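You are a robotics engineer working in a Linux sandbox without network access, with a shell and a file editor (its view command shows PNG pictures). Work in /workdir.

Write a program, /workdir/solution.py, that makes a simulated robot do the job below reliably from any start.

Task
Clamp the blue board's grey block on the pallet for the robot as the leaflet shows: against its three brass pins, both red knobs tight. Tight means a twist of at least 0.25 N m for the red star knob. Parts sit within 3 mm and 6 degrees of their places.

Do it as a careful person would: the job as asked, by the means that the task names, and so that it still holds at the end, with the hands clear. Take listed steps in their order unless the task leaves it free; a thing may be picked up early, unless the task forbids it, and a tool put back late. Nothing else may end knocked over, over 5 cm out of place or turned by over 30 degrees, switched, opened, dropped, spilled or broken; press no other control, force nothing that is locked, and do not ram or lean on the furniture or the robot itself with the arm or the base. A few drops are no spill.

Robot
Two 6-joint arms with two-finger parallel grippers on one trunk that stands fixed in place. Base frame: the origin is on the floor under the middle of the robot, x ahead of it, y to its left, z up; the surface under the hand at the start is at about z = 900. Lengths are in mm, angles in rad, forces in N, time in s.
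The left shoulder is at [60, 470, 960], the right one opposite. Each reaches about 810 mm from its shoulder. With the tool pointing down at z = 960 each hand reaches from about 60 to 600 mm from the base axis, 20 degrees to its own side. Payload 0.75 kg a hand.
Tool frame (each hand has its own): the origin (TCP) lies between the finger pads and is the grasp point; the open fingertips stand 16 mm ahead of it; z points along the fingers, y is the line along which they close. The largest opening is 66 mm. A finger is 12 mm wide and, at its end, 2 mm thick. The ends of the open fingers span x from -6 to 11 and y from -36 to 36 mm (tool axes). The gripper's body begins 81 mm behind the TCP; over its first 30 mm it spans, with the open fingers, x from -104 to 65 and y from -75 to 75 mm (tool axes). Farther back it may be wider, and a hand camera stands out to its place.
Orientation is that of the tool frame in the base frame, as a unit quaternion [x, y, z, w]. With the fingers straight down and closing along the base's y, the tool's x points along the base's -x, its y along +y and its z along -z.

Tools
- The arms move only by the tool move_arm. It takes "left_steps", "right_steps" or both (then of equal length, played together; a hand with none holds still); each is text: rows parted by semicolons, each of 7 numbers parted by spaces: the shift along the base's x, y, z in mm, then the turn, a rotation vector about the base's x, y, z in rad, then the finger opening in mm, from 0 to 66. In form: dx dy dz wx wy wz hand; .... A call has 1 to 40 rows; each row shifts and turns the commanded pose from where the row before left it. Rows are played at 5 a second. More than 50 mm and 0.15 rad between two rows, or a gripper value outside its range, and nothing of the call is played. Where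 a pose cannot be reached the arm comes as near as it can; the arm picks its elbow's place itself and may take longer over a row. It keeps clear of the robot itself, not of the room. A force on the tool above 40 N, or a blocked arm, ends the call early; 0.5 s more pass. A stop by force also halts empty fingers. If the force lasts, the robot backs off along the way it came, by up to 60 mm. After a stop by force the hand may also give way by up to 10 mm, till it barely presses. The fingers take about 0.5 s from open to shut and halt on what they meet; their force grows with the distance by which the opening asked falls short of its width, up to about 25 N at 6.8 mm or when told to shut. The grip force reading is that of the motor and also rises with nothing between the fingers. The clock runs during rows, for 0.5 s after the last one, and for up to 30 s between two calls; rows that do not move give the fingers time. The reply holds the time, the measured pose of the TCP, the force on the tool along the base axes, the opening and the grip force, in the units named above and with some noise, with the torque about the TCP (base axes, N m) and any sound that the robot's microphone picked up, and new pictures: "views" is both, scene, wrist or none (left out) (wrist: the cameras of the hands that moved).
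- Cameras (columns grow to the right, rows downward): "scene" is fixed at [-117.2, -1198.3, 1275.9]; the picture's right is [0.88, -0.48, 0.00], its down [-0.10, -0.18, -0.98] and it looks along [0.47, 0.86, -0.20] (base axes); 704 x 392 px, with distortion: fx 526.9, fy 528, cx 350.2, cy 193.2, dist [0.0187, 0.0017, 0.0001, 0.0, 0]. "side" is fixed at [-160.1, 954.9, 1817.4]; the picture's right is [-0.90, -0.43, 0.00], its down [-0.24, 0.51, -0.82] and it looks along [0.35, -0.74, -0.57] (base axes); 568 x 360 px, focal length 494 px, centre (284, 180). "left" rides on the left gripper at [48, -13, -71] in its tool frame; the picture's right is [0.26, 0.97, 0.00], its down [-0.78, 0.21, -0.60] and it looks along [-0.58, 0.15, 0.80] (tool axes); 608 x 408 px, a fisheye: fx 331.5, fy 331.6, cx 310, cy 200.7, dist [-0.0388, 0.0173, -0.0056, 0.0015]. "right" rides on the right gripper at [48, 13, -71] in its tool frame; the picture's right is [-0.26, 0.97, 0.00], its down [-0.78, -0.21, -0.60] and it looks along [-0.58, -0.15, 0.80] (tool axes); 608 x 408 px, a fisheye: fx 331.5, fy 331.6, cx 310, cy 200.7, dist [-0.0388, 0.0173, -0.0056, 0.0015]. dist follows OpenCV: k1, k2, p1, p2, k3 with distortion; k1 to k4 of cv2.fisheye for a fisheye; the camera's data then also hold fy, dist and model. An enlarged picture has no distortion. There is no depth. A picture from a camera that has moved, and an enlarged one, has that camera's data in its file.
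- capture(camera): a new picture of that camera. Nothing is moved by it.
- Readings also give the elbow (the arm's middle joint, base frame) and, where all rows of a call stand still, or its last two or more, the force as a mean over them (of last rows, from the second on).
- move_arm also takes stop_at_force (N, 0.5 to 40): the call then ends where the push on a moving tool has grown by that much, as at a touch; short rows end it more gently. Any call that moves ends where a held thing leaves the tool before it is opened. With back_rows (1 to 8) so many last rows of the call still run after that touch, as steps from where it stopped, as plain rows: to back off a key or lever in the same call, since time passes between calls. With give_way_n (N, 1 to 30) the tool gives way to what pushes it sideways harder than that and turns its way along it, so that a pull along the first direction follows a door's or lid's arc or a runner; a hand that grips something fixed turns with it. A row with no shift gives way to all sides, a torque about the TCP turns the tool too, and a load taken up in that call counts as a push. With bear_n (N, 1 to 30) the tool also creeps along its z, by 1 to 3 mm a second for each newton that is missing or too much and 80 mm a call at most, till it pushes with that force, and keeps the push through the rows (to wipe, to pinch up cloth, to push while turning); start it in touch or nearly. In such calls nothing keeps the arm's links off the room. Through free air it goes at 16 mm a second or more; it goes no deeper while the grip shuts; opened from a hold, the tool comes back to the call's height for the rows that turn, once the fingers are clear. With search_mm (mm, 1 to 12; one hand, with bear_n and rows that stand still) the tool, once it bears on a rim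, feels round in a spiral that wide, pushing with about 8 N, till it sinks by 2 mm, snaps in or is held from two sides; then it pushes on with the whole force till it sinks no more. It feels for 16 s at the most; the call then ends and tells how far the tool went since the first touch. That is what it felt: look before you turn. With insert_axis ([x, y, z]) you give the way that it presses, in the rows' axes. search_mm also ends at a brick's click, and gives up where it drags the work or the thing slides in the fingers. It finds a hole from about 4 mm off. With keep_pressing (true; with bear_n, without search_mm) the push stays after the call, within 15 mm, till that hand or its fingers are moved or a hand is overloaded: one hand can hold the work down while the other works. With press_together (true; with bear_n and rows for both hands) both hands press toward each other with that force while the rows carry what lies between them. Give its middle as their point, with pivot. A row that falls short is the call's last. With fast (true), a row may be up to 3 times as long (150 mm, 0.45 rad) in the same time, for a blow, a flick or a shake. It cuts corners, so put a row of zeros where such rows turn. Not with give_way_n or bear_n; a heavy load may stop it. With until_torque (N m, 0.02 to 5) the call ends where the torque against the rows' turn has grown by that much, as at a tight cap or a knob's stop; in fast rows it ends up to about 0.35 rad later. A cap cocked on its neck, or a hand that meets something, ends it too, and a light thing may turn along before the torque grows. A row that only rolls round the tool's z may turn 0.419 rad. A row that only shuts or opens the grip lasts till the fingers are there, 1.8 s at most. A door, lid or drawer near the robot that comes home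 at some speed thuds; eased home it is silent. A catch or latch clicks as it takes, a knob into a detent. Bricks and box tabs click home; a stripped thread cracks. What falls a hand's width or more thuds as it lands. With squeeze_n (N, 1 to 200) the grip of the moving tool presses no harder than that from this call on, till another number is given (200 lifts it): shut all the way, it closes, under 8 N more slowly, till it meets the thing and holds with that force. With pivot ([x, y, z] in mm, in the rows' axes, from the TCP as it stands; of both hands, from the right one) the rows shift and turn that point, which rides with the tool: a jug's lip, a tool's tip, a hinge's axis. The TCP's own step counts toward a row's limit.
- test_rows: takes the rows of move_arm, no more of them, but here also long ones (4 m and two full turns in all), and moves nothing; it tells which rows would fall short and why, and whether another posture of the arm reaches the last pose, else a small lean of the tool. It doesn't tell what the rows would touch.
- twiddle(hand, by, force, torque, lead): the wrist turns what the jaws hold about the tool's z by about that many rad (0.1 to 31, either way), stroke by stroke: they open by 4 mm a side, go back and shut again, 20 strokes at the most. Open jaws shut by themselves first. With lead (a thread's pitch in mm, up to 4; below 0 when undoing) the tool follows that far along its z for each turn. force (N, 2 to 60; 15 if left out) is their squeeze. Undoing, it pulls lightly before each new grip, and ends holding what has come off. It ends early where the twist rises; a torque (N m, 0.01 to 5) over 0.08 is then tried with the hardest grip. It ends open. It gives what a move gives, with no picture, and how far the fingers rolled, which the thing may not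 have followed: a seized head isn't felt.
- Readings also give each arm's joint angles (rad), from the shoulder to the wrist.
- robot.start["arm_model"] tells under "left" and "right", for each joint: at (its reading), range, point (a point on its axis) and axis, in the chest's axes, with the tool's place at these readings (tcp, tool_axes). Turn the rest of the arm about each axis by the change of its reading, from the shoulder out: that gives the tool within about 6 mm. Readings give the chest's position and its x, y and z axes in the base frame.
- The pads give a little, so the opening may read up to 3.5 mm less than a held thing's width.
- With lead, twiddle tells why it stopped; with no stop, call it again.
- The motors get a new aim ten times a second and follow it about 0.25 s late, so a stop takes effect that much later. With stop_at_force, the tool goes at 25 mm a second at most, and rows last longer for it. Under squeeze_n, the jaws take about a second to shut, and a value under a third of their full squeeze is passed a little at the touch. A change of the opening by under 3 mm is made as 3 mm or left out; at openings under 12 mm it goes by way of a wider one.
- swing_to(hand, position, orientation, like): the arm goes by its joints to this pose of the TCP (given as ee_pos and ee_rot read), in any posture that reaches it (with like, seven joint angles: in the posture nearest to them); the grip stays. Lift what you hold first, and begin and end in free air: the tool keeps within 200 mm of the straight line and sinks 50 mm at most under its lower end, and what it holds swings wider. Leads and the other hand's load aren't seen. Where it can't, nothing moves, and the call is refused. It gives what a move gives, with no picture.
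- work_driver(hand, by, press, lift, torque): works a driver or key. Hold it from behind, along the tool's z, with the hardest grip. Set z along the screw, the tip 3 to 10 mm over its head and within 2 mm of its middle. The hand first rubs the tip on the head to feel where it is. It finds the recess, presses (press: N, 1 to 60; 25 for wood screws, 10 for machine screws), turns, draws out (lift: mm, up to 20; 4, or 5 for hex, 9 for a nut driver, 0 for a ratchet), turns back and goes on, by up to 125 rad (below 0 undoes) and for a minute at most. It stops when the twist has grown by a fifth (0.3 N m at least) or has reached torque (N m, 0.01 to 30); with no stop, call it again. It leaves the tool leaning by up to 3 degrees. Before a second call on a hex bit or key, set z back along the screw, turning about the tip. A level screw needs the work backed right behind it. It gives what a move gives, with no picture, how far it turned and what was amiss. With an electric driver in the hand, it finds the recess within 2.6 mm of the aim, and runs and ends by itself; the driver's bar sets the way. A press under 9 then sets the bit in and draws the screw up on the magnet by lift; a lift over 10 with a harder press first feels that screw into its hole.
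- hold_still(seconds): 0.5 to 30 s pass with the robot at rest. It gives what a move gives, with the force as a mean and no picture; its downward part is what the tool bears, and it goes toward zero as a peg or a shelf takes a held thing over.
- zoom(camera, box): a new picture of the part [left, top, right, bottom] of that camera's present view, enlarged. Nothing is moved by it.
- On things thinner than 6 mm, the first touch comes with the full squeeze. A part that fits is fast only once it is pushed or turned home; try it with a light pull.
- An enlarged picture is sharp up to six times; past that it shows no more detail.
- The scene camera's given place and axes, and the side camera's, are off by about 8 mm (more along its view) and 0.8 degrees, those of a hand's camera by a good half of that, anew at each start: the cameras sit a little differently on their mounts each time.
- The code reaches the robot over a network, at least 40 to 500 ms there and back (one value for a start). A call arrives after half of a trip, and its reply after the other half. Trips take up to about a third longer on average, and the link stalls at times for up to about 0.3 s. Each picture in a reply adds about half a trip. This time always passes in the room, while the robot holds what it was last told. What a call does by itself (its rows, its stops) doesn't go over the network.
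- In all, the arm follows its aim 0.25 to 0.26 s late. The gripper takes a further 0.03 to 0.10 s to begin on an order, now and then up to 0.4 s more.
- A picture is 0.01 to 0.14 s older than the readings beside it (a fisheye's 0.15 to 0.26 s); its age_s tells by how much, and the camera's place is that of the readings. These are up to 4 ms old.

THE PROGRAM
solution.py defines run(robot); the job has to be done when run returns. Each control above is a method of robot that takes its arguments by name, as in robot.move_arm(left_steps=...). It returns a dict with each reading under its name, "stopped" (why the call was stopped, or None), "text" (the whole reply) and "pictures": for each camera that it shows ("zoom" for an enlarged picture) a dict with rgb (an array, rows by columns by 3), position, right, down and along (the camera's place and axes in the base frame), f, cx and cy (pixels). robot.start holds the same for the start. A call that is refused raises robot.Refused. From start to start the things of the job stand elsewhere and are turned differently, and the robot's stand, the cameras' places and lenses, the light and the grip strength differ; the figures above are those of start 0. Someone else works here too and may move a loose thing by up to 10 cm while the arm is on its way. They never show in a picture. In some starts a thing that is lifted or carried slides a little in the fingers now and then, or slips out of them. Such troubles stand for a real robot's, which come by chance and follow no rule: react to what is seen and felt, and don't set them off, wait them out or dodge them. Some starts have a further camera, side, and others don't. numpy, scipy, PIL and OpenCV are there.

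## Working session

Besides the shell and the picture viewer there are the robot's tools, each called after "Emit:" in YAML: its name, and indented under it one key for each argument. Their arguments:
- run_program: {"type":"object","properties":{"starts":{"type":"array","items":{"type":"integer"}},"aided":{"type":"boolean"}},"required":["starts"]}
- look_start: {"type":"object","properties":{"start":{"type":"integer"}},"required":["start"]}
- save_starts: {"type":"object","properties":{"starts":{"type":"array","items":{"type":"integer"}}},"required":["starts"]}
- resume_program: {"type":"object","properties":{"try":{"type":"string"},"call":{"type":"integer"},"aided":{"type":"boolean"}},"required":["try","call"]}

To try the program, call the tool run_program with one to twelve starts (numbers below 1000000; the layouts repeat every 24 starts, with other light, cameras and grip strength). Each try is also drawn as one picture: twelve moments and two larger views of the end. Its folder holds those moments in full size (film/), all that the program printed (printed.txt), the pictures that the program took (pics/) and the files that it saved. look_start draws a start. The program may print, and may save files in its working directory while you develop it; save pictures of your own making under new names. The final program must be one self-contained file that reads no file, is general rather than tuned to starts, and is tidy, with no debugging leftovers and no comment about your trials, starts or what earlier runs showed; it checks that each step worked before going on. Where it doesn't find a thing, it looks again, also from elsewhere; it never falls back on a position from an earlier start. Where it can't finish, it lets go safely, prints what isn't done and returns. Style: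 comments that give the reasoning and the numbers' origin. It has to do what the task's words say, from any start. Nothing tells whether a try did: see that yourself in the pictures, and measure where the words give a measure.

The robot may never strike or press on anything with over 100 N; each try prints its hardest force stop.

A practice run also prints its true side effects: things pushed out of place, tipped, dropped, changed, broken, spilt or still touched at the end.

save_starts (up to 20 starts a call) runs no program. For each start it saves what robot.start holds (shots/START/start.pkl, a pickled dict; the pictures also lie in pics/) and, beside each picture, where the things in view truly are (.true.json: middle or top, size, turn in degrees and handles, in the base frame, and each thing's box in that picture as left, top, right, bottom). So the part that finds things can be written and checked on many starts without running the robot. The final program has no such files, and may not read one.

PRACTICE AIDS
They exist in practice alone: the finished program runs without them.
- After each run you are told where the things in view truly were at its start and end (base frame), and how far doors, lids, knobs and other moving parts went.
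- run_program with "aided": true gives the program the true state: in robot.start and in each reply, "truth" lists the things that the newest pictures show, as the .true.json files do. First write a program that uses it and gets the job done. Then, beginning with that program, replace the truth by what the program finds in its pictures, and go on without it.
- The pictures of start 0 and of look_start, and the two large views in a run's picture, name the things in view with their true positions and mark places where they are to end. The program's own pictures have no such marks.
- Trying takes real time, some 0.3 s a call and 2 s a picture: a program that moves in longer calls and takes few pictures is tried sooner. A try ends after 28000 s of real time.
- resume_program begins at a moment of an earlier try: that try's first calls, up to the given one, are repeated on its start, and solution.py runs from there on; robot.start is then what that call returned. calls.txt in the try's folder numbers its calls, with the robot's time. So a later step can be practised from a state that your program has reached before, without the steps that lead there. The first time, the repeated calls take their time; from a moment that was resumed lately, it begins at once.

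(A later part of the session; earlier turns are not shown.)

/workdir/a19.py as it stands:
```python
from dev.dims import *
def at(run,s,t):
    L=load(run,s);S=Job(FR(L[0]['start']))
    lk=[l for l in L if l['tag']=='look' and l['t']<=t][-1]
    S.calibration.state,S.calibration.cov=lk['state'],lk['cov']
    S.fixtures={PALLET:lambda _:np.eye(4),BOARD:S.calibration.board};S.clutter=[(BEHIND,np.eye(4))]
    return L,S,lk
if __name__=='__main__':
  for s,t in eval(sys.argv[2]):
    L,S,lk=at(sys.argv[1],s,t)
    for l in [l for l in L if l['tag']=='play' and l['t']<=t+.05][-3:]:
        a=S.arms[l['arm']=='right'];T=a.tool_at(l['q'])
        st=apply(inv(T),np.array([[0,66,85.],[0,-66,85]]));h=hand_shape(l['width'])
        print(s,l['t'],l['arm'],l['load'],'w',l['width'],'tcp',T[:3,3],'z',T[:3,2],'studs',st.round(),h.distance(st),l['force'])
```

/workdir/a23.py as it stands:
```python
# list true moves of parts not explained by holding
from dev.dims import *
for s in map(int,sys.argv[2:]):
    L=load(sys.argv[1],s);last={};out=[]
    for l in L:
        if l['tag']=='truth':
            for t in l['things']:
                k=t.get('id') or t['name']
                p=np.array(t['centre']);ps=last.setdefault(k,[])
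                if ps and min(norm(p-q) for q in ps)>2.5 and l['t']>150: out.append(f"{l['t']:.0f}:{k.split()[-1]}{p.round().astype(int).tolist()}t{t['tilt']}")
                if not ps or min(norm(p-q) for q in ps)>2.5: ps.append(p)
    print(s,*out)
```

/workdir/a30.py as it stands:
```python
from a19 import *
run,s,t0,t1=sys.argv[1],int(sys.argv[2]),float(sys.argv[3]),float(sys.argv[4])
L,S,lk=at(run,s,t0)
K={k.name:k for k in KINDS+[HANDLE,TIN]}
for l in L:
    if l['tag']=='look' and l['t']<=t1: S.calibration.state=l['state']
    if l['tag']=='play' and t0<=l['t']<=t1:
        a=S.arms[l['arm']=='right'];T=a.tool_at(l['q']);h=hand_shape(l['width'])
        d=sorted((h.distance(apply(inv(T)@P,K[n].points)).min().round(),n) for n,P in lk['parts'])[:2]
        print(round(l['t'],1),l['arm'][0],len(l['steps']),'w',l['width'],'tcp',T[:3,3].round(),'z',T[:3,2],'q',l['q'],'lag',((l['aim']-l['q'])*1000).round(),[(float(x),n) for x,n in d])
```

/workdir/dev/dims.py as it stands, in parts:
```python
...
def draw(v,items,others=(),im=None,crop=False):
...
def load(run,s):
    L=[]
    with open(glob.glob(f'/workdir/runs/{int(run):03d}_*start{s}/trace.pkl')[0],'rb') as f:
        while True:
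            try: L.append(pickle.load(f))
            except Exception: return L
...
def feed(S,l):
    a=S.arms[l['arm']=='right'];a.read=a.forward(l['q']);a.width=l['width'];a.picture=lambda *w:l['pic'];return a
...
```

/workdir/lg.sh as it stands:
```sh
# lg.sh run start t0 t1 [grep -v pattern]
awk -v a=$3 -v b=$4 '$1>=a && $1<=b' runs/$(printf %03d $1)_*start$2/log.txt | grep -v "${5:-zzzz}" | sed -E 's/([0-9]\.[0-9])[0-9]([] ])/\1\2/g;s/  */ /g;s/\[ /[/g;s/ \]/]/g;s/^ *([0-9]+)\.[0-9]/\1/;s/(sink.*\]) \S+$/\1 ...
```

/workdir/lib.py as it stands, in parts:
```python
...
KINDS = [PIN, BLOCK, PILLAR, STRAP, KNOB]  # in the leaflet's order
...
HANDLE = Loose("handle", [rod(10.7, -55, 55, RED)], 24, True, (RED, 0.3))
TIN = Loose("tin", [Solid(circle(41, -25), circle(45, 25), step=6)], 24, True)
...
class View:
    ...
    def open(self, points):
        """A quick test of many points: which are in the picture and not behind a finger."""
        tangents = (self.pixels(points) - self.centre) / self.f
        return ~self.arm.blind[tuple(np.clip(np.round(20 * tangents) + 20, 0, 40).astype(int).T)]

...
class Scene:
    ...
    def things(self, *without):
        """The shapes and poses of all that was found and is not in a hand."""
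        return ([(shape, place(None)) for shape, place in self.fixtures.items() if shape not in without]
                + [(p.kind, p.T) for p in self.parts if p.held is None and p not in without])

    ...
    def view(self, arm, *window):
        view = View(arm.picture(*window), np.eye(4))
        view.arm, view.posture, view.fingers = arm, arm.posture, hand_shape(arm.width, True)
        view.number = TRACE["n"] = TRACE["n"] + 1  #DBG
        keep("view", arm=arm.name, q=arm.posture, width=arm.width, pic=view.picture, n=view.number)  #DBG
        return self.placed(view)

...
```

```bash
cd /workdir; export OMP_NUM_THREADS=1 OPENBLAS_NUM_THREADS=1; cat a24.py; python3 a24.py 15 11; ./lg.sh 15 11 665 726 | cut -c1-110; python3 a23.py 15 11
```

```text
# belief minus truth for loads over their places
from dev.dims import *
for s in map(int,sys.argv[2:]):
    L=load(sys.argv[1],s);P=shift(*PP[s%24],924);out=[]
    for l in L:
        if l['tag']=='truth':
            th=l['things']
            for t in th:
                if t['name']=='steel pallet': P=shift(*t['centre'][:2],924)@turn(EZ,(t['yaw']+90)*DEG)
        if l['tag']=='fit' and l.get('load'):
            k=[k for k in KINDS if k.name==l['kind']][0];c=apply(P@l['T'],(k.corners.min(0)+k.corners.max(0))/2)
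            d=[c-t['centre'] for t in th if l['kind'] in t['name']]
            if d: out.append(f"{l['t']:.0f}{l['kind'][:3]}({' '.join('%.1f'%x for x in min(d,key=norm))})")
    print(s,*out)
11 186pin(0.2 0.7 0.1) 278pin(-0.1 -0.4 -0.5) 323pin(0.1 -0.8 0.6) 373pin(1.0 -0.9 1.4) 436pin(4.6 1.9 -1.1) 443pin(2.9 -3.6 -2.6) 497pin(0.1 0.2 -0.3) 502pin(0.5 -0.5 0.8) 538pin(-0.6 -0.2 0.3) 579blo(-0.7 0.7 -0.1) 635blo(0.5 0.7 -1.0) 637blo(-0.2 1.2 -0.8) 679pil(-2.3 -0.6 -0.0) 683pil(-2.5 -0.4 0.1) 741pil(-2.0 0.1 1.7) 780pil(-3.4 -2.4 2.9) 823pil(-3.5 -4.2 1.4) 912pil(0.2 1.2 0.7) 953pil(-0.3 0.6 0.0) 998pil(-0.3 -0.2 0.4) 1045str(-0.0 0.9 0.0) 1118str(0.7 -0.5 -0.9) 1159str(0.0 -1.0 -0.3) 1199kno(0.2 0.9 0.1) 1591kno(0.1 0.6 -0.3) 1625kno(-0.5 0.1 0.3) 1627kno(-0.5 0.8 0.6)
665 refit [64] pillar 170 0.8 [-2.4 -2.1 1.0 -1.0 0.8 -0.0]
667 s 22.0 [2.6 0.6 40.1 -0.7 -0.7 -1.5] 1.2 [0.4 1.2 1.5]
668 s 22.0 [0.7 -0.0 19.2 0.0 -0.3 -0.4] 1.1 [0.7 1.2 1.5]
668 s 12.4 [0.2 0.2 5.8 0.2 -0.3 -0.2] 1.7 [0.1 0.1 1.8]
669 s 3.7 [0.3 0.1 3.7 0.1 -0.4 -0.2] 0.4 [2.2 -0.2 1.4]
670 s 2.4 [-0.5 -0.1 1.6 0.0 -0.5 -0.1] 0.1 [2. -0.3 1.]
671 shut 20.7 3.8 28.50
674 lifted 20.7 [-0.2 -1.4 25.0] -3.05
679 reg 65 pallet False 131 0.8 [0.2 0.4 -0.1 -0.2 -0.0 -0.0]
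679 load 66 pillar 166 0.4 0.4 [-0.2 -1.7 -0.4 2.7 -0.4 0.9]
683 reg 67 pallet False 122 0.8 [0.0 0.4 0.1 -0.1 -0.1 -0.0]
683 load 68 pillar 168 0.3 0.4 [0.3 0.0 -0.0 -0.0 0.3 -0.0]
685 s 7.5 [0.9 -0.2 6.6 -0.0 -0.0 -0.2] -0.1 [3.4 2. 1.6]
686 s 4.3 [0.1 -0.6 3.0 -0.1 0.0 -0.3] -1.4 [4. 2.8 0.7]
686 s 1.9 [0.5 -0.8 -1.6 -0.2 -0.1 0.1] -1.5 [4.2 3.8 0.9]
687 s -1.0 [0.3 -0.7 -1.5 -0.2 -0.1 0.1] -0.3 [-0.2 -0.7 -0.6]
688 s -1.0 [-0.2 1.0 -1.0 0.2 0.0 0.0] -2.0 [3.3 3.5 0.1]
689 s -0.6 [-0.4 1.3 -0.8 0.3 0.1 0.0] -2.3 [2.9 3.5 -0.4]
690 s -0.5 [-0.9 -0.7 -1.0 -0.2 0.1 0.] -1.8 [-2. -0.1 -2.5]
690 s -0.6 [-0.5 -0.9 0.6 -0.2 0.1 -0.0] -1.8 [-1.5 -1.2 -2.7]
691 s 0.4 [1.0 0.4 0.1 0.1 -0.1 -0.2] -2.5 [4.8 3.9 0.2]
692 s 0.1 [-0.4 0.8 0.0 0.1 0.0 0.1] -3.0 [1.7 1.3 -2.1]
693 s 0.0 [-0.5 0.9 0.2 0.1 0.0 0.0] -2.6 [1.7 1.9 -1.5]
693 s 0.1 [-1.0 0.8 0.2 0.2 0.1 0.2] -2.3 [-0.2 0.6 -2.2]
694 s 0.1 [0. 0.4 0.2 0.1 -0.1 0.0] -1.9 [5.4 3.8 0.9]
695 s 3.0 [-0.0 0.7 14.3 0.1 -0.1 -0.0] -1.8 [3.5 3.8 0.4]
696 s 3.0 [0.4 -1.2 12.5 -0.2 -0.1 -0.2] -1.7 [3.6 3. 0.3]
697 s 3.0 [1.2 -0.5 11.3 -0.0 -0.2 -0.3] -0.6 [3. 3.2 1.2]
697 s 3.0 [1.2 -0.4 10.6 0.1 -0.4 -0.4] 2.9 [3.6 3.5 5.1]
698 s 3.0 [1.4 0. 10.6 0.6 -0.7 -0.3] 4.3 [3.4 3.1 6.3]
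699 bear 5 [1.3 -0.8 10.4 0.1 -1.0 -0.1] 2.9 [0.7 2.3 3.8]
701 bear 8 [0.1 -3.9 10.2 -0.9 -1.3 0.2] 5.5 [-1.2 -0.3 5.1]
702 eased [-0.4 -4.8 10.5 -1.3 -1.4 0.2] 0.2 [0.4 0.3 0.5]
702 PECK [-0.4 -4.8 10.5]
705 s 0.0 [1.6 -1.3 6.7 -0.1 -1.2 -0.2] -0.9 [2.8 2.1 0.6]
706 s 4.4 [-0.2 -0.2 2.2 0.4 -0.7 -0.0] -1.5 [3.1 3.6 0.6]
707 s 1.4 [-1.1 -0.0 0.5 0.4 -0.3 -0.2] 0.4 [-4.1 -3. -1.8]
708 s 0.3 [0.4 0.8 3.9 0.7 -0.5 -0.0] -1.1 [2.2 1.5 0.]
709 s 2.5 [1.2 0.4 2.7 0.5 -0.6 -0.3] -0.9 [-2. -1.2 -2.]
709 s 1.8 [1.2 0.4 2.6 0.5 -0.6 -0.3] -1.0 [0.3 1.4 -0.5]
710 s 1.7 [-0.5 -1.3 -2.8 0.1 -0.1 -0.2] 0.2 [2.6 1.7 1.6]
711 s -1.8 [-1.3 -1.2 -2.8 0.1 -0.2 0.1] -0.3 [-1.6 -1.7 -1.4]
712 s -1.8 [-1.0 -0.7 0.4 0.2 -0.2 0.2] -0.1 [-3.5 -2.8 -2.1]
712 s 0.3 [-1.0 -0.6 0.6 0.2 -0.1 0.0] 0.4 [-2.2 -2. -0.9]
713 s 0.4 [1.9 1.3 0.8 0.7 -0.8 -0.1] -0.0 [1.8 1.4 1.]
714 s 0.0 [1.7 1.1 0.6 0.7 -0.8 -0.1] -0.4 [-0.1 -0.3 -0.6]
715 s 0.0 [0.9 0.4 -1.0 0.5 -0.6 -0.0] -1.1 [1.1 -0.3 -0.9]
716 s -0.6 [-0.6 -1.8 -0.1 0.1 -0.2 -0.1] -0.2 [-3.7 -3.3 -2.4]
716 s -0.1 [-0.2 -0.4 0.9 0.3 -0.4 -0.1] -0.4 [1.3 1.8 0.5]
717 s 3.0 [0.9 1.1 15.8 0.6 -0.5 -0.3] 0.7 [1.4 1.1 1.5]
718 s 3.0 [-0.0 -0.1 11.6 0.4 -0.2 -0.2] -0.0 [0.9 1.7 0.7]
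719 s 3.0 [0.6 0.2 10.2 0.5 -0.5 -0.2] 4.4 [1.9 0.5 5.2]
719 s 3.0 [1.2 1.3 10.1 0.8 -0.8 -0.1] 6.8 [3.2 1.7 8.4]
721 bear 5 [1.0 1.3 10.1 0.7 -1.0 -0.0] 6.2 [-1.3 -1.3 5.5]
722 bear 8 [0.9 1.1 9.9 0.1 -1.6 0.1] 9.0 [-1.7 -0.2 8.4]
724 eased [0.5 0.7 10.1 0.0 -1.5 0.2] 3.8 [-2.6 -1.5 2.6]
724 PECK [1.5 -0.2 10.1]
726 s -0.4 [0.6 -2.3 -5.4 -0.7 -0.5 0.2] 2.7 [-4.8 -4.9 -0.2]
11 186:pin[460, 112, 965]t0 202:pin[460, 114, 929]t0 278:pin[481, 43, 976]t2 298:pin[485, 48, 929]t0 323:pin[334, -136, 958]t1 343:pin[330, -136, 925]t0 373:pin[486, 93, 976]t1 436:pin[493, 90, 974]t22 443:pin[482, 97, 967]t7 497:pin[487, 91, 973]t27 502:pin[460, 169, 961]t1 520:pin[460, 172, 929]t0 538:pin[490, 88, 968]t0 555:pin[485, 92, 929]t0 579:block[344, -27, 971]t1 597:block[344, -28, 932]t0 635:block[469, 68, 994]t3 637:block[461, 68, 999]t1 655:block[461, 71, 956]t0 679:pillar[461, -30, 992]t1 683:pillar[465, -32, 983]t4 741:pillar[480, -72, 926]t58 741:pillar[464, -32, 978]t2 780:pillar[464, -29, 991]t7 823:pillar[457, -134, 981]t9 858:pillar[442, -146, 931]t90 912:pillar[464, -36, 989]t2 929:pillar[460, -32, 956]t0 953:pillar[331, -136, 979]t1 970:pillar[330, -135, 952]t0 998:pillar[457, 180, 985]t3 1024:pillar[460, 172, 956]t0 1045:strap[458, 4, 1034]t1 1063:strap[460, 1, 994]t0 1086:strap[325, -347, 933]t0 1118:strap[333, 1, 923]t1 1136:strap[330, 3, 906]t0 1159:strap[462, 137, 1040]t1 1175:strap[460, 138, 994]t0 1199:knob[461, 3, 1045]t1 1223:knob[460, 4, 1023]t0 1343:knob[460, 4, 1020]t0 1446:knob[460, 4, 1017]t0 1591:knob[338, -34, 933]t0 1604:knob[335, -33, 915]t0 1625:knob[461, 132, 1047]t3 1627:knob[461, 135, 1041]t0 1645:knob[460, 136, 1023]t0 1737:knob[460, 136, 1020]t0 1827:knob[460, 135, 1017]t0
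```

```bash
cd /workdir; export OMP_NUM_THREADS=1 OPENBLAS_NUM_THREADS=1; cat > a31.py <<'E'
# montage of load fits: run start t0 t1
from a19 import *
run,s,t0,t1=sys.argv[1],int(sys.argv[2]),float(sys.argv[3]),float(sys.argv[4])
L,S,lk=at(run,s,t0);K={k.name:k for k in KINDS};ims=[];V={}
for l in L:
    if l['tag']=='view': V[l['n']]=l
    if l['tag']=='fit' and t0<=l['t']<=t1 and (l.get('load') or len(sys.argv)>5):
        v=S.view(feed(S,V[l['n']]));v.T=l['cam'];v.hand=[(v.fingers,l['tool'])]
        im=draw(v,[(K[l['kind']],l['T'])]);v.hand=[];im=draw(v,[(v.fingers,l['tool'])],im=im)
        im=cv2.resize(im,(480,int(480*im.shape[0]/im.shape[1])));cv2.putText(im,'%d t%.0f'%(l['n'],l['t']),(5,20),0,.7,(255,255,0),2);ims.append(im)
H=max(i.shape[0] for i in ims);ims=[np.pad(i,((0,H-i.shape[0]),(0,0),(0,0))) for i in ims]
while len(ims)%3: ims.append(ims[0]*0)
cv2.imwrite('m.png',np.vstack([np.hstack(ims[i:i+3]) for i in range(0,len(ims),3)])[...,::-1])
E
python3 a31.py 15 11 670 915; ./lg.sh 15 11 726 915 "sink\|reg \|bear\|eased"
```

```text
735 PECK [1.2 0.7 10.0]
740 load 70 pillar 168 0.4 0.4 [0.5 0.4 -1.9 -0.1 0. -0.1]
750 PECK [0.1 -3.3 11.9]
762 PECK [1.4 -1.4 12.0]
775 PECK [-1.8 -0.7 11.6]
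780 load 72 pillar 168 0.4 0.4 [-0.3 -0.9 -1.7 1.5 0.5 0.9]
788 PECK [-0.1 -1.9 13.2]
806 PECK [1.5 -0.4 12.9]
815 PECK [-0.3 3.9 12.7]
823 load 74 pillar 168 0.4 0.4 [-1.1 -0.0 0.0 0.1 -0.5 -0.1]
834 PECK [2.3 -3.8 11.4]
852 put pillar [7.2 -23.2 2.1 -4.3 -3.2 1.2]
857 refit [75] pillar 169 0.1 [-4.6 -0.0 -0.0 0.0 0.3 -0.]
863 refit [76, 77] pillar 340 0.1 [-6.2 -1.3 1.3 0.4 1.4 0.]
863 SETBACK a pillar is not where it was
882 search pillar 2918 3 0.43@[-18. -216. 7.] 0.26@[-20. -126. 16.] 0.25@[-25. -136. 5.] 0.24@[-24. -137. 4.]
882 plan pillar [17.4 -140.1 2.0] -> [0. -102. 32.] 1 cost 6.5 9
882 plan pillar [-17.6 -215.7 6.8] -> [0. -102. 32.] 1 cost 5.2 3
882 MOVE pillar right 29.5 34.00
895 refit [81] pillar 162 0.5 [-0.6 -0.6 -0.9 2.0 -0.4 -0.1]
900 shut 20.7 1.1 27.80
902 lifted 20.7 [3.0 -1.7 25.2] -4.25
911 load 83 pillar 116 0.6 [0.4 -0.2 -0.5 0.2 -0.4 -0.4]
```

View /workdir/m.png

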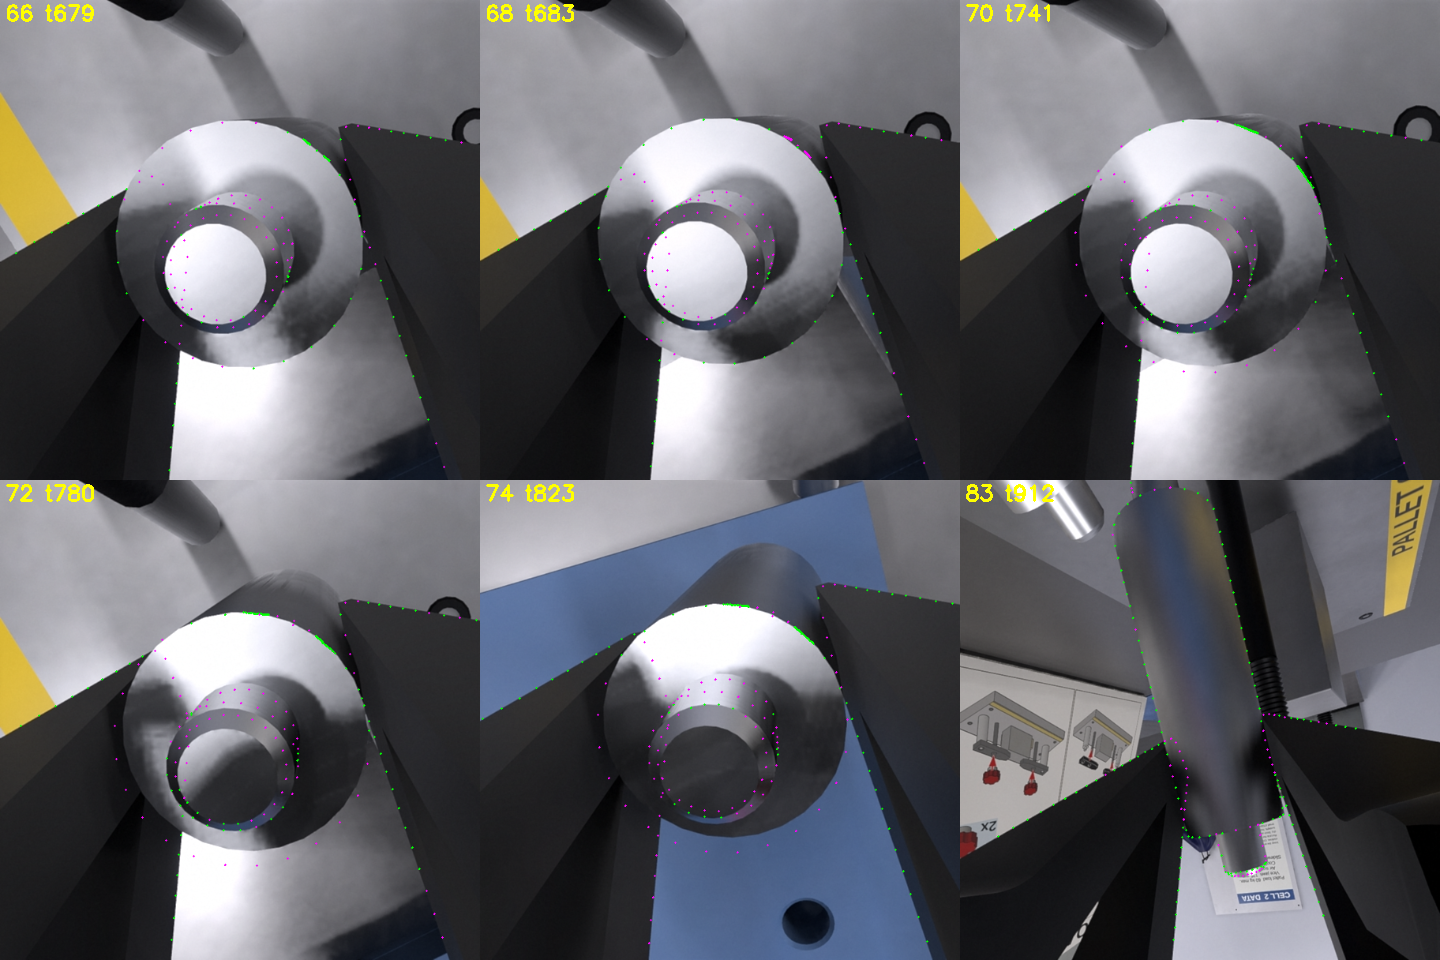

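```bash
cd /workdir; grep -n "SETBACK" runs/015_start3/log.txt | head -5; ./lg.sh 15 3 296 330 "sink" | cut -c1-110; ./lg.sh 15 3 935 1130 "sink" | cut -c1-120 | head -70
```

```text
191: 324.9 SETBACK a block is not where it was
542: 990.9 SETBACK the board is not where it was
569:1093.5 SETBACK no place to look from
580:1137.8 SETBACK the pallet is not where it was
588:1167.7 SETBACK no place to look from
300 bear 5 [0.0 0.1 -0.9 0.6 -0.3 0.3] 6.1 [1.1 0.9 6.6]
301 eased [0.1 0.2 -0.9 0.8 -0.3 0.3] 5.8 [1.5 2. 6.7]
301 put block [0.1 0.2 -0.9 0.8 -0.3 0.3]
307 reg 32 pallet False 275 0.8 [0.2 0.3 -0.1 0.0 -0.0 -0.1]
307 refit [32] block 62 0.6 [-0.5 -0.1 -0.6 0.2 0.3 0.6]
307 plan block [-125.1 -101.4 7.3] -> [0.4 0.4 32.] 0 cost 3.0 2
307 MOVE block left 7.4 46.00
317 reg 33 pallet False 190 0.9 [0.3 -0.4 0.1 -0.0 -0.1 0.0]
317 refit [33] block 92 0.0 [-0.5 0.0 -0. 0.0 -0.0 2.0]
317 DOUBT 33 block [-125.1 -101.4 7.3] 92 0.04
320 reg 34 pallet False 213 0.8 [0.2 -0.2 -0.7 0.0 0. -0.0]
320 reg 34 board False 74 0.9 [0.0 -0.0 0.8 -0.0 0.0 -0.0]
324 reg 35 board False 136 0.9 [-0.2 0.0 0.0 0.0 0.1 0.1]
324 refit [34, 35] block 247 0.0 [-5. -2.3 0.0 -0.2 -0.0 -3.1]
324 SETBACK a block is not where it was
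937 refit [89] knob 104 0.5 [-0.2 -0.2 0.0 0.0 0.0 -0.7]
945 stroke -120.5 99.1 36.5 [-9.1 6.4 0.8] [-0.1 -0.7 0.0] None
951 refit [90] knob 104 0.5 [0.3 -0.1 -0.1 -0.1 -0.1 -0.3]
959 stroke -118.8 98.5 36.5 [-8.3 6. 0.5] [-0.2 -0.5 0.0] None
965 refit [91] knob 104 0.5 [-0.2 0. -0.1 0.1 0.0 -0.6]
970 STOPPED left stopped in row 8 (left hand): the torque grew by the amount asked; the commanded pose is now the measur
970 stroke -37.1 97.9 36.7 [0.9 -0.3 0.6] [-0.1 0.2 -0.1] stopped in row 8 (left hand): the torque grew by the amount as
972 tighten -1.9 36.7 [-4.5 2.7 -0.8] [0.2 -0.2 0.2]
974 tighten -4.4 36.7 [-6.3 4.9 -0.2] [0.3 -0.1 0.2]
975 tighten -7.0 36.7 [-4.6 5.2 -0.2] [0.2 -0.3 0.3]
976 tighten -9.3 36.7 [-5.6 4.4 0.] [0.2 -0.4 0.3]
977 tighten -11.6 36.7 [-4.8 4.2 0.1] [0.2 0.0 0.2]
978 tighten -14.0 36.7 [-5.1 3.6 -0.4] [0.2 -0.1 0.3]
979 tighten -16.5 36.7 [-3.7 3.8 -1.] [0.2 -0.1 0.3]
980 tighten -19.3 36.7 [-3.1 2.4 -1.4] [0.4 -0.2 0.4]
982 tighten -21.4 36.7 [-7.5 6.5 -0.3] [0.1 -0.4 0.5]
983 tighten -23.9 36.7 [-7.9 5.3 0.4] [0.1 -0.5 0.5]
984 tighten -25.8 36.7 [-7.3 4.6 -0.1] [0.1 -0.4 0.5]
990 reg 92 board True 73 0.3 [2.8 4.3 -3.8 1.4 -0.1 0.0]
990 reg 92 board True 74 0.3 [3.1 8.0 -2.8 1.0 0.0 -0.1]
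990 reg 92 board True 82 0.3 [0.7 17.7 -0.2 0.1 -0.0 -0.1]
990 SETBACK the board is not where it was
999 reg 93 pallet True 262 0.2 [6.1 -9.9 0.6 -0.5 1.1 -0.3]
999 reg 93 pallet True 0 0.0 [339.2 -232.6 -434.9 21.2 26.5 27.9]
1004 reg 94 pallet True 433 0.5 [7.7 18.0 3.5 -0.6 1.5 -0.7]
1004 reg 94 pallet True 415 0.2 [121.9 -374.5 -19.6 -0.5 2.5 5.6]
1014 reg 95 pallet True 431 0.1 [26.8 65.6 17.1 -7.1 6.2 -9.5]
1014 reg 95 pallet True 317 0.3 [-31.8 -172.3 -18.4 8.4 -4.4 12.9]
1025 reg 96 pallet True 420 0.5 [1.3 12.7 0.5 -1.3 0.2 -0.2]
1025 reg 96 pallet True 345 0.1 [45.9 -278.1 32.2 0.8 0.3 -13.4]
1029 reg 97 pallet True 435 0.5 [2.3 9.4 0.5 -1.3 0.4 -0.2]
1029 reg 97 pallet True 140 0.2 [-148.8 -64.5 -19.7 10.1 -8.4 -13.2]
1034 reg 98 pallet True 418 0.5 [7.1 -3.2 4.8 -0.5 1.7 -0.6]
1034 reg 98 pallet True 0 0.0 [322.3 -230.7 -432.1 21.6 28.2 27.6]
1044 reg 99 pallet True 84 0.2 [55.1 -216.4 -107.5 -6.8 11.9 -19.6]
1044 reg 99 pallet True 433 0.2 [-91.7 -156.4 26.6 6.3 -4.1 9.7]
1044 reg 99 pallet True 410 0.3 [-544.0 33.5 -152.5 1.8 -15.0 -22.4]
1049 reg 100 pallet True 0 0.0 [91.7 -585.3 -85.5 -33.3 46.4 -30.4]
1049 reg 100 pallet True 349 0.1 [-1173.6 -1415.1 -11.9 5.2 11.4 -13.9]
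1054 reg 101 pallet True 82 0.1 [-857.2 -115.4 19.4 -0.4 2.2 -39.9]
1058 reg 102 pallet True 97 0.1 [158.4 107.4 -161.8 -3.7 19.5 -2.0]
1058 reg 102 pallet True 169 0.1 [-9.1 -160.8 3.2 3.7 5.7 -7.8]
1065 reg 103 pallet True 433 0.5 [4.0 6.2 -0.8 -0.5 0.7 -0.1]
1065 reg 103 pallet True 231 0.3 [-126.0 -25.6 2.7 3.3 -7.9 5.9]
1082 reg 105 pallet True 404 0.5 [-1.2 34.3 1.8 -1.6 -0.3 -0.0]
1089 reg 106 pallet True 416 0.5 [8.5 1.8 1.0 -0.3 1.2 -0.1]
1093 reg 107 pallet True 24 0.8 [77.2 39.4 -0.0 -0.2 0.0 6.6]
1093 reg 107 pallet True 420 0.1 [20.9 -4.8 -23.5 -2.7 0.6 -2.6]
1093 SETBACK no place to look from
1105 reg 108 pallet True 422 0.5 [1.0 15.5 2. -1.4 0.3 -0.4]
1109 reg 109 pallet True 420 0.5 [5.8 7.7 0.1 -1.1 1.1 -0.2]
1114 reg 110 pallet True 91 0.7 [3.7 -2.4 0.6 -0.0 0.1 -0.0]
1125 reg 111 board True 271 0.9 [0.2 -3.5 -2.6 0.5 0.1 0.0]
1129 reg 112 pallet True 427 0.5 [0.9 -2.3 2.8 -0.6 0.6 0.5]
1129 reg 112 board True 219 0.9 [1.5 -0.8 0.6 -0.1 0.1 0.2]
```

```bash
cd /workdir; export OMP_NUM_THREADS=1 OPENBLAS_NUM_THREADS=1; cat a22.py; grep -h -B4 "SETBACK the board" runs/015_start5/log.txt | cut -c1-110; cat > a32.py <<'E'
# montage of views with fixtures: run [(start,n),...]
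from a19 import *
ims=[]
for s,n in eval(sys.argv[2]):
    l=[l for l in load(sys.argv[1],s) if l['tag']=='view' and l['n']==n][0]
    L,S,lk=at(sys.argv[1],s,l['t']+.01);K={k.name:k for k in KINDS+[HANDLE,TIN]}
    v=S.view(feed(S,l));th=[(K[a],T) for a,T in lk['parts']]
    im=draw(v,S.things(),th);im=draw(v,th,im=im)
    im=cv2.resize(im,(480,420));cv2.putText(im,'%d:%d t%.0f'%(s,l['n'],l['t']),(5,20),0,.7,(255,255,0),2);ims.append(im)
while len(ims)%3: ims.append(ims[0]*0)
cv2.imwrite('m.png',np.vstack([np.hstack(ims[i:i+3]) for i in range(0,len(ims),3)])[...,::-1])
E
```

```text
from dev.dims import *
L=load(sys.argv[1],sys.argv[2]);ns=eval(sys.argv[3])
V=[l for l in L if l['tag']=='view' and l['n'] in ns]
grid([l['pic']['rgb'] for l in V],cols=int(sys.argv[4]),size=int(sys.argv[5]),labels=[f"{l['n']}{l['arm'][0]}" for l in V])
  75.7    reg 12 board True 319 0.60 [  0.93 -24.03   1.51   0.07   0.95  -0.82]
  81.4    reg 13 board True 242 0.52 [ -0.2  -14.35  -0.1    0.19  -0.96   0.29]
  81.4    reg 13 board True 242 0.52 [  1.22 -14.58  -2.54   0.46  -0.86   0.4 ]
  81.4    reg 13 board True 242 0.52 [  0.98 -14.64  -2.4    0.45  -0.89   0.39]
  81.4 SETBACK the board is not where it was
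--
1378.9 fingers left 385 0.94 [ 0.54 -0.14  0.48  0.2   0.04 -0.19] [0.56 0.77 0.9 ]
1391.2    reg 174 board True 335 0.50 [-26.07 -15.34   9.03   5.51   0.79  -0.72]
1391.2    reg 174 board True 335 0.50 [-26.06 -15.39   8.92   5.52   0.79  -0.72]
1391.2    reg 174 board True 335 0.50 [-26.07 -15.43   8.76   5.54   0.77  -0.71]
1391.2 SETBACK the board is not where it was
```

```bash
cd /workdir; export OMP_NUM_THREADS=1 OPENBLAS_NUM_THREADS=1; ./lg.sh 15 5 0 82 | cut -c1-100; python3 a32.py 15 "[(3,92),(5,12),(5,13)]"; cp m.png m2.png; python3 a22.py 15 5 "range(1,12)" 6 230
```

```text
9 reg 1 pallet True 428 0.7 [32.8 -25.6 7.0 2.8 4.6 3.4]
14 reg 2 board True 246 0.3 [-26.4 -8.6 -10.5 0.9 -2.2 0.9]
28 reg 4 pallet True 393 0.8 [-9.2 13.2 -4.6 -2.4 0.5 3.9]
28 reg 4 board True 190 0.1 [-25.8 27.3 -0.1 -0.3 0.0 5.9]
34 reg 5 board True 297 0.5 [-1.8 15.8 -0.9 -0.3 -0.2 0.2]
39 reg 6 pallet True 344 0.7 [0.9 0.0 -1.4 0.0 0.3 -0.5]
44 reg 7 board True 262 0.6 [0.8 -10.9 0.2 0.0 0.2 0.1]
49 reg 8 pallet False 344 0.8 [-0.9 0.6 0.7 0.0 0.1 -0.2]
49 reg 8 board True 279 0.6 [1.8 -2.8 -0.2 -0.1 -0.0 0.0]
53 reg 9 pallet False 412 0.7 [-1.4 0.0 -0.6 0.0 -0.0 0.2]
58 reg 10 pallet False 257 0.9 [-0.8 0.1 0.0 0.0 -0.4 0.0]
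58 fingers left 380 0.9 [1.3 -0.7 1.0 0.2 0.0 -0.2] [0.7 1.0 1.2]
70 reg 11 board True 129 0.8 [2.7 -0.4 -1.2 0.5 0.1 0.0]
75 reg 12 board True 319 0.6 [0.9 -24.0 1.5 0.0 0.9 -0.8]
81 reg 13 board True 242 0.5 [-0.2 -14.3 -0.1 0.1 -0.9 0.2]
81 reg 13 board True 242 0.5 [1.2 -14.5 -2.5 0.4 -0.8 0.4]
81 reg 13 board True 242 0.5 [0.9 -14.6 -2.4 0.4 -0.8 0.3]
81 SETBACK the board is not where it was
```

View /workdir/m2.png

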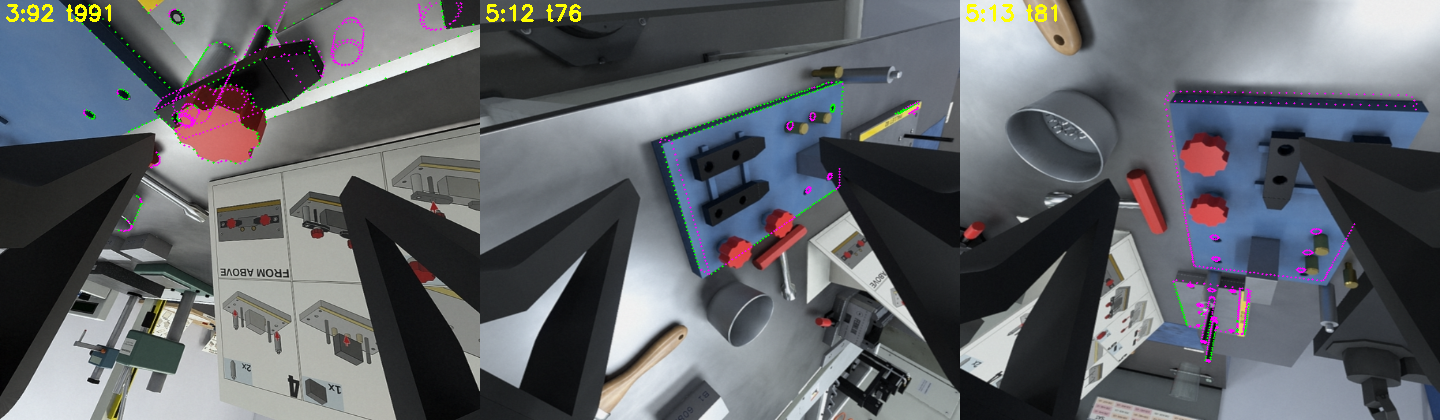

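View /workdir/m.png

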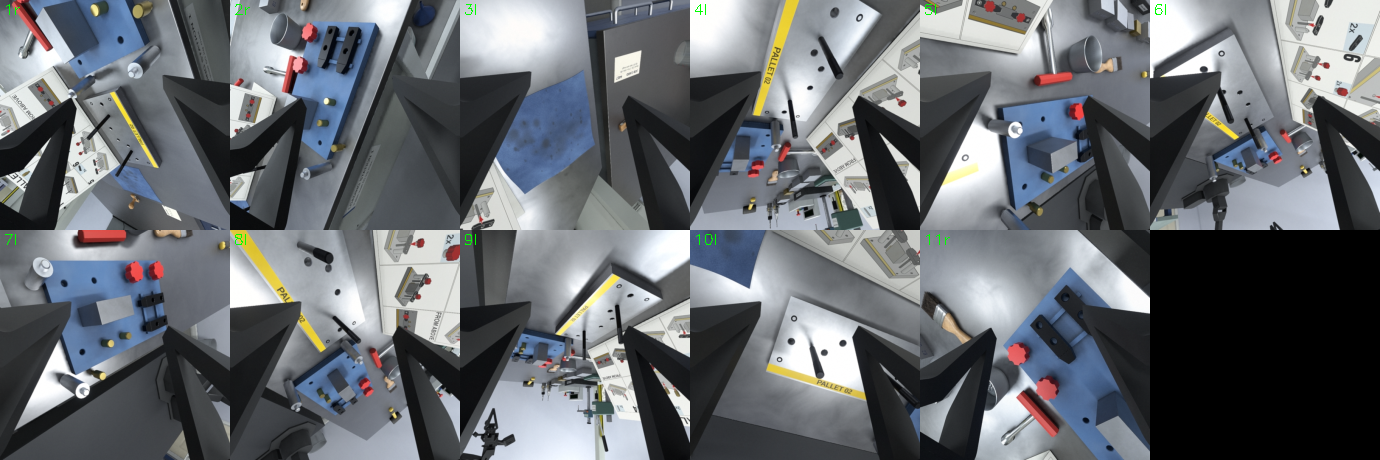

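```bash
cd /workdir; export OMP_NUM_THREADS=1 OPENBLAS_NUM_THREADS=1; ./lg.sh 15 0 308 340 | cut -c1-100; python3 a19.py 15 "[(0,316.9),(0,336)]"; grep STOPPED runs/015_start1/log.txt | cut -c1-80
```

```text
308 lifted 14.8 [1.0 -1.9 30.4] -1.87
313 reg 35 pallet False 146 0.7 [-0.2 0.0 0.5 0.0 -0.0 -0.2]
313 load 36 pin 87 0.5 [0.3 0.0 -0.0 -0.3 4.8 -0.1]
315 s 0.0 [0.6 1.4 -2.2 1.2 -0.4 0.0] 0.4 [-6. -5.8 -2.5]
316 s -1.4 [-1.6 -2.0 -18.4 -0.7 0.9 -0.0] 7.1 [5.2 5. 9.5]
317 s -12.0 [-2.8 -3.4 -18.4 -1.0 1.2 -0.1] 3.2 [8.3 8.5 7.1]
318 s -11.9 [-4.6 -6.5 -19.1 -1.7 1.7 -0.0] 0.0 [7.4 8.2 3.6]
319 s -12.4 [-5.5 -7.8 -19.4 -2.3 2.0 -0.0] -0.2 [6. 6. 2.5]
320 s -12.6 [-5.6 -8.1 -19.7 -2.5 2.1 -0.1] 4.5 [10.9 9.6 9.2]
320 s -12.8 [-5.4 -8.3 -20.0 -2.3 2.0 -0.0] 8.1 [13.3 11.6 13.8]
321 s -13.0 [-6.2 -9.1 -20.6 -2.6 2.3 -0.3] 2.0 [9.9 9.1 6.4]
322 s -13.3 [-6.0 -9.0 -20.7 -2.2 2.1 -0.4] 5.8 [14.9 12.5 12.1]
323 s -13.5 [-6.9 -9.8 -20.6 -2.6 2.4 -0.1] -2.2 [10. 10.3 2.4]
324 s -13.4 [-6.7 -9.6 -20.7 -2.4 2.5 -0.1] 5.0 [4. 1.8 6.4]
325 s -13.4 [-6.5 -9.5 -20.7 -2.3 2.4 -0.1] 6.0 [9.7 7.5 10.]
326 s -13.4 [-6.6 -9.5 -20.8 -2.4 2.5 -0.0] 5.4 [8.8 6.5 8.9]
327 s -13.5 [-6.2 -9.1 -21.2 -2.3 2.4 -0.0] 8.1 [6.6 2.8 10.3]
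328 s -13.8 [-6.2 -9.2 -21.2 -2.6 2.3 -0.0] 7.3 [3.1 -0.8 7.9]
328 s -13.7 [-6.2 -9.1 -21.2 -2.6 2.3 -0.2] 7.9 [4.4 -0.1 8.9]
328 SETBACK the right hand met something on its way down
332 STOPPED right stopped in row 5 (right hand): the held thing left the tool; the commanded pose is
337 STOPPED right stopped in row 6 (right hand): the force on the tool passed its limit at 40 N (the
337 SETBACK the right arm was stopped on its way: stopped in row 6 (right hand): the force on the to
337 SETBACK a pin is not in the fingers
0 313.9 right pin w 14.8 tcp [ 26.2  -28.21  54.81] z [ 0.2   0.34 -0.92] studs [[ 74. -70.  -1.]
 [-30.  -3. -46.]] [46.39  9.65] [-2.5 -3.2 -0.7]
0 315.4 right pin w 14.8 tcp [ 23.07 -26.08  43.05] z [ 0.16  0.29 -0.94] studs [[ 78. -66. -16.]
 [-30.  -1. -55.]] [49.52 12.94] [-6.  -5.8 -2.5]
0 316.4 right pin w 14.8 tcp [ 21.82 -28.15  27.04] z [ 0.13  0.26 -0.96] studs [[ 84. -67. -34.]
 [-25.  -1. -68.]] [36.77  7.9 ] [5.2 5.  9.5]
0 332.9 right pin w 0.0 tcp [ 15.18 -36.75  40.86] z [ 0.12  0.23 -0.96] studs [[ 90. -65. -20.]
 [-20.   1. -51.]] [45.6   4.99] [4.3 4.1 1.5]
0 334.2 right pin w 0.0 tcp [ 13.91 -39.5   37.56] z [ 0.11  0.23 -0.97] studs [[ 93. -66. -24.]
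 [-17.   0. -53.]] [42.37  5.75] [ 1.   0.7 -1.5]
0 335.6 right pin w 0.0 tcp [ 13.82 -39.9   36.17] z [ 0.11  0.22 -0.97] studs [[ 93. -67. -26.]
 [-17.   0. -55.]] [40.38  5.7 ] [-0.8 -0.6 -0.9]
 930.4 STOPPED left stopped in row 5 (left hand): the force on the tool passed i
```

```bash
cd /workdir; export OMP_NUM_THREADS=1 OPENBLAS_NUM_THREADS=1; python3 a30.py 15 0 306 322 | cut -c1-150;  python3 a30.py 15 0 430 441 | cut -c1-150; python3 a30.py 15 1 924 932 | cut -c1-190; grep -n "^ *1[01][0-9]\b" runs/015_start0/calls.txt | head -2 | cut -c1-300
```

```text
307.2 r 4 w 14.8 tcp [-147. -283.   46.] z [ 0.23  0.28 -0.93] q [ 0.59 -0.07  2.01  0.18  0.87  2.77] lag [-11. -18.  -6.  17. -16. -17.] [(10.0, 'pi
308.5 r 2 w 14.8 tcp [-143. -283.   53.] z [ 0.23  0.28 -0.93] q [ 0.59 -0.07  1.99  0.17  0.88  2.79] lag [ -5. -16.  -1.  16. -27. -15.] [(15.0, 'pi
313.9 r 20 w 14.8 tcp [ 26. -28.  54.] z [ 0.2   0.34 -0.92] q [0.77 0.99 0.47 0.15 1.32 2.84] lag [  1. -10.   7.  12. -23.  -7.] [(35.0, 'pillar'), 
315.4 r 1 w 14.8 tcp [ 23. -26.  43.] z [ 0.16  0.29 -0.94] q [0.78 1.09 0.3  0.14 1.45 2.85] lag [  1. -19.  16.   7. -30.  -5.] [(36.0, 'pillar'), (
316.4 r 1 w 14.8 tcp [ 22. -28.  27.] z [ 0.13  0.26 -0.96] q [0.78 1.12 0.28 0.13 1.48 2.86] lag [ 1.  3. 23.  8. -6. -3.] [(32.0, 'pillar'), (37.0, 
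317.3 r 1 w 14.8 tcp [ 21. -29.  27.] z [ 0.13  0.25 -0.96] q [0.78 1.12 0.27 0.13 1.49 2.86] lag [ 2. -9. 28.  7.  4. -4.] [(31.0, 'pillar'), (38.0, 
318.2 r 1 w 15.1 tcp [ 19. -32.  26.] z [ 0.12  0.24 -0.96] q [0.78 1.12 0.27 0.13 1.51 2.86] lag [ 3. -8. 30.  7.  4. -3.] [(29.0, 'pillar'), (39.0, 
319.0 r 1 w 14.8 tcp [ 19. -33.  26.] z [ 0.11  0.23 -0.97] q [0.78 1.14 0.24 0.13 1.53 2.86] lag [  4. -21.  59.  11. -16.  -5.] [(28.0, 'pillar'), (
320.0 r 1 w 14.8 tcp [ 19. -33.  26.] z [ 0.11  0.23 -0.97] q [0.78 1.14 0.24 0.12 1.54 2.86] lag [  4. -12.  65.  14. -19.  -5.] [(28.0, 'pillar'), (
320.9 r 1 w 14.8 tcp [ 19. -33.  26.] z [ 0.11  0.23 -0.97] q [0.78 1.13 0.25 0.13 1.53 2.86] lag [ 6. -1. 47. 16. -7. -3.] [(28.0, 'pillar'), (41.0, 
321.9 r 1 w 14.8 tcp [ 18. -34.  25.] z [ 0.11  0.22 -0.97] q [0.78 1.14 0.25 0.13 1.54 2.87] lag [  7. -13.  53.  19. -13.  -8.] [(27.0, 'pillar'), (
430.2 r 4 w 14.8 tcp [  -0. -100.   69.] z [ 0.09  0.26 -0.96] q [ 0.7   0.76  0.8   0.18  1.36 -0.64] lag [   0.  -46.  112.   19. -128.  -26.] [(1.0
431.9 r 2 w 14.8 tcp [ -0. -98.  54.] z [ 0.07  0.25 -0.96] q [ 0.7   0.78  0.81  0.2   1.35 -0.64] lag [  -7.  -33.  119.   26. -128.  -34.] [(0.0, '
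435.9 r 6 w 14.8 tcp [  3. -97.  46.] z [ 0.    0.08 -1.  ] q [ 0.73  0.99  0.44  0.1   1.67 -0.85] lag [  -2.  -61.  152.   14. -138.  -25.] [(-2.0, 
437.6 r 1 w 14.8 tcp [  2. -98.  40.] z [-0.01  0.05 -1.  ] q [ 0.74  1.01  0.43  0.09  1.7  -0.85] lag [  -1.  -67.  167.   15. -150.  -23.] [(-2.0, 
438.6 r 1 w 14.8 tcp [  1. -98.  27.] z [-0.02  0.04 -1.  ] q [ 0.74  1.01  0.47  0.09  1.66 -0.85] lag [  -2.  -90.  162.   18. -144.  -22.] [(-1.0, 
439.5 r 1 w 14.8 tcp [  0. -99.  24.] z [-0.01  0.04 -1.  ] q [ 0.74  1.    0.5   0.08  1.64 -0.85] lag [  -4.  -80.  146.   21. -130.  -21.] [(-1.0, 
440.4 r 1 w 14.8 tcp [  0. -98.  27.] z [-0.01  0.04 -1.  ] q [ 0.74  1.    0.48  0.09  1.66 -0.85] lag [  -5.  -88.  158.   21. -139.  -18.] [(-1.0, 
927.7 l 14 w 65.7 tcp [357. 486.  47.] z [ 0.19 -0.17 -0.97] q [ 0.19 -0.06  1.98 -0.23  1.08  2.67] lag [ -876.  -456.   630.  1168.  -719. -2072.] []
930.4 l 20 w 63.9 tcp [-96. 376.  -6.] z [-0.03  0.02 -1.  ] q [0.05 0.13 1.95 0.06 1.06 2.37] lag [0. 0. 0. 0. 0. 0.] []
931.4 l 0 w 66.0 tcp [-98. 377.  -6.] z [-0.03  0.02 -1.  ] q [0.05 0.12 1.96 0.06 1.06 2.37] lag [-4.  4. -4.  2. -3. -5.] []
100:100 290.5 s move_arm
101:101 291.8 s move_arm
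```

```bash
cd /workdir; export OMP_NUM_THREADS=1 OPENBLAS_NUM_THREADS=1; cat > a33.py <<'E'
from dev.dims import *
for s in map(int,sys.argv[2:]):
    L=load(sys.argv[1],s);last={};n=0
    for l in L:
        if l['tag']=='play':
            lag=l['aim']-l['q'];p=last.get(l['arm'],0*lag);last[l['arm']]=lag
            if np.abs(lag-p).max()>.13 and n<4:
                n+=1;P=np.array(l['path'])
                print(s,round(l['t'],1),l['arm'],len(l['steps']),'q',l['q'],'lag',(lag*1000).round(),l['text'][:80])
                if len(P): print('    min',P.min(0),'max',P.max(0))
E
python3 a33.py 15 0 1 3 5 9 11; python3 - <<'E'
import pickle
st=pickle.load(open('shots/0/start.pkl','rb'))
print(st.keys());print(st['arm_model']['left']['range'])
E
```

```text
0 640.6 right 11 q [ 1.07  0.9   0.3  -0.13  1.59 -0.19] lag [   8. -113.  246.   -5. -185.   30.] 
    min [ 0.96  0.44  0.54 -0.48  1.16 -1.29] max [ 1.07  0.78  1.08 -0.14  1.4  -0.16]
0 645.7 right 10 q [ 0.84  0.31  1.22 -0.29  1.75 -0.76] lag [ -6. -53.  85.  15. -83.  11.] 
    min [ 0.83  0.26  0.62 -0.27  1.41 -0.74] max [ 1.07  0.78  1.31 -0.14  1.67 -0.19]
0 744.1 left 14 q [-0.4   0.93  0.28 -0.36  1.56  2.57] lag [  -7.  -83.  181.   13. -133.   26.] 
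    min [-1.37  0.52  0.46 -0.35  1.27  0.75] max [-0.41  0.85  0.95  0.86  1.46  2.59]
1 922.3 left 13 q [ 0.04  0.52  0.73 -0.29  2.18  1.56] lag [-638. -456.  643.  484. -623. -794.] 
    min [-0.6   0.06  0.53 -0.3   1.55  0.77] max [0.03 0.55 1.37 0.2  2.3  1.61]
1 927.7 left 14 q [ 0.19 -0.06  1.98 -0.23  1.08  2.67] lag [ -876.  -456.   630.  1168.  -719. -2072.] 
    min [-0.69 -0.52  1.51  0.25  0.36  0.59] max [-0.6   0.37  2.61  0.93  1.48  0.76]
1 930.4 left 20 q [0.05 0.13 1.95 0.06 1.06 2.37] lag [0. 0. 0. 0. 0. 0.] 
    min [-1.87 -0.23  1.83  0.94  0.26 -0.22] max [-0.69  0.29  2.57  1.39  0.68  0.58]
1 1082.7 right 20 q [ 0.53 -1.01  2.11 -0.41  1.6  -1.58] lag [ 227.   -4.   17. -101.   71.  181.] 
    min [ 0.13 -1.02  1.52 -0.51  1.67 -1.4 ] max [0.76 0.09 2.12 0.3  2.07 0.25]
11 306.8 left 29 q [-0.01 -0.17  1.41  0.16  1.88 -0.14] lag [  4.  -1.  48.  -3. -28. -14.] 
    min [-0.92 -0.2   1.32  0.15  0.55 -0.15] max [-0.    0.53  1.69  0.94  1.85  1.87]
11 980.9 left 21 q [-1.1   0.96  0.39 -0.14  1.22 -2.97] lag [  -1.  -76.  185.  -24. -164.   29.] 
    min [-1.11 -0.23  0.57 -0.16  1.05 -2.95] max [-0.05  0.88  1.58 -0.04  1.79 -0.03]
11 1029.8 left 19 q [ 0.02 -0.17  1.41 -0.13  1.86  0.13] lag [-12. -19.  53.  16. -32.   4.] 
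    min [-0.49 -0.19  1.47 -0.62  0.62 -2.17] max [ 0.01  0.25  1.69 -0.12  1.83  0.13]
dict_keys(['stopped', 'text', 't', 'left_ee_pos', 'left_ee_rot', 'left_force', 'left_ft_torque', 'left_gripper_width', 'left_grasp_force', 'left_joint angles', 'left_elbow', 'right_ee_pos', 'right_ee_rot', 'right_force', 'right_ft_torque', 'right_gripper_width', 'right_grasp_force', 'right_joint angles', 'right_elbow', 'chest position', 'chest axes', 'pictures', 'arm_model'])
[[-3.05433, 3.05433], [-1.81514, 1.22173], [0.0, 0.0], [0.03491, 3.10669], [-3.05433, 3.05433], [-1.8326, 2.19911], [-3.05433, 3.05433]]
```

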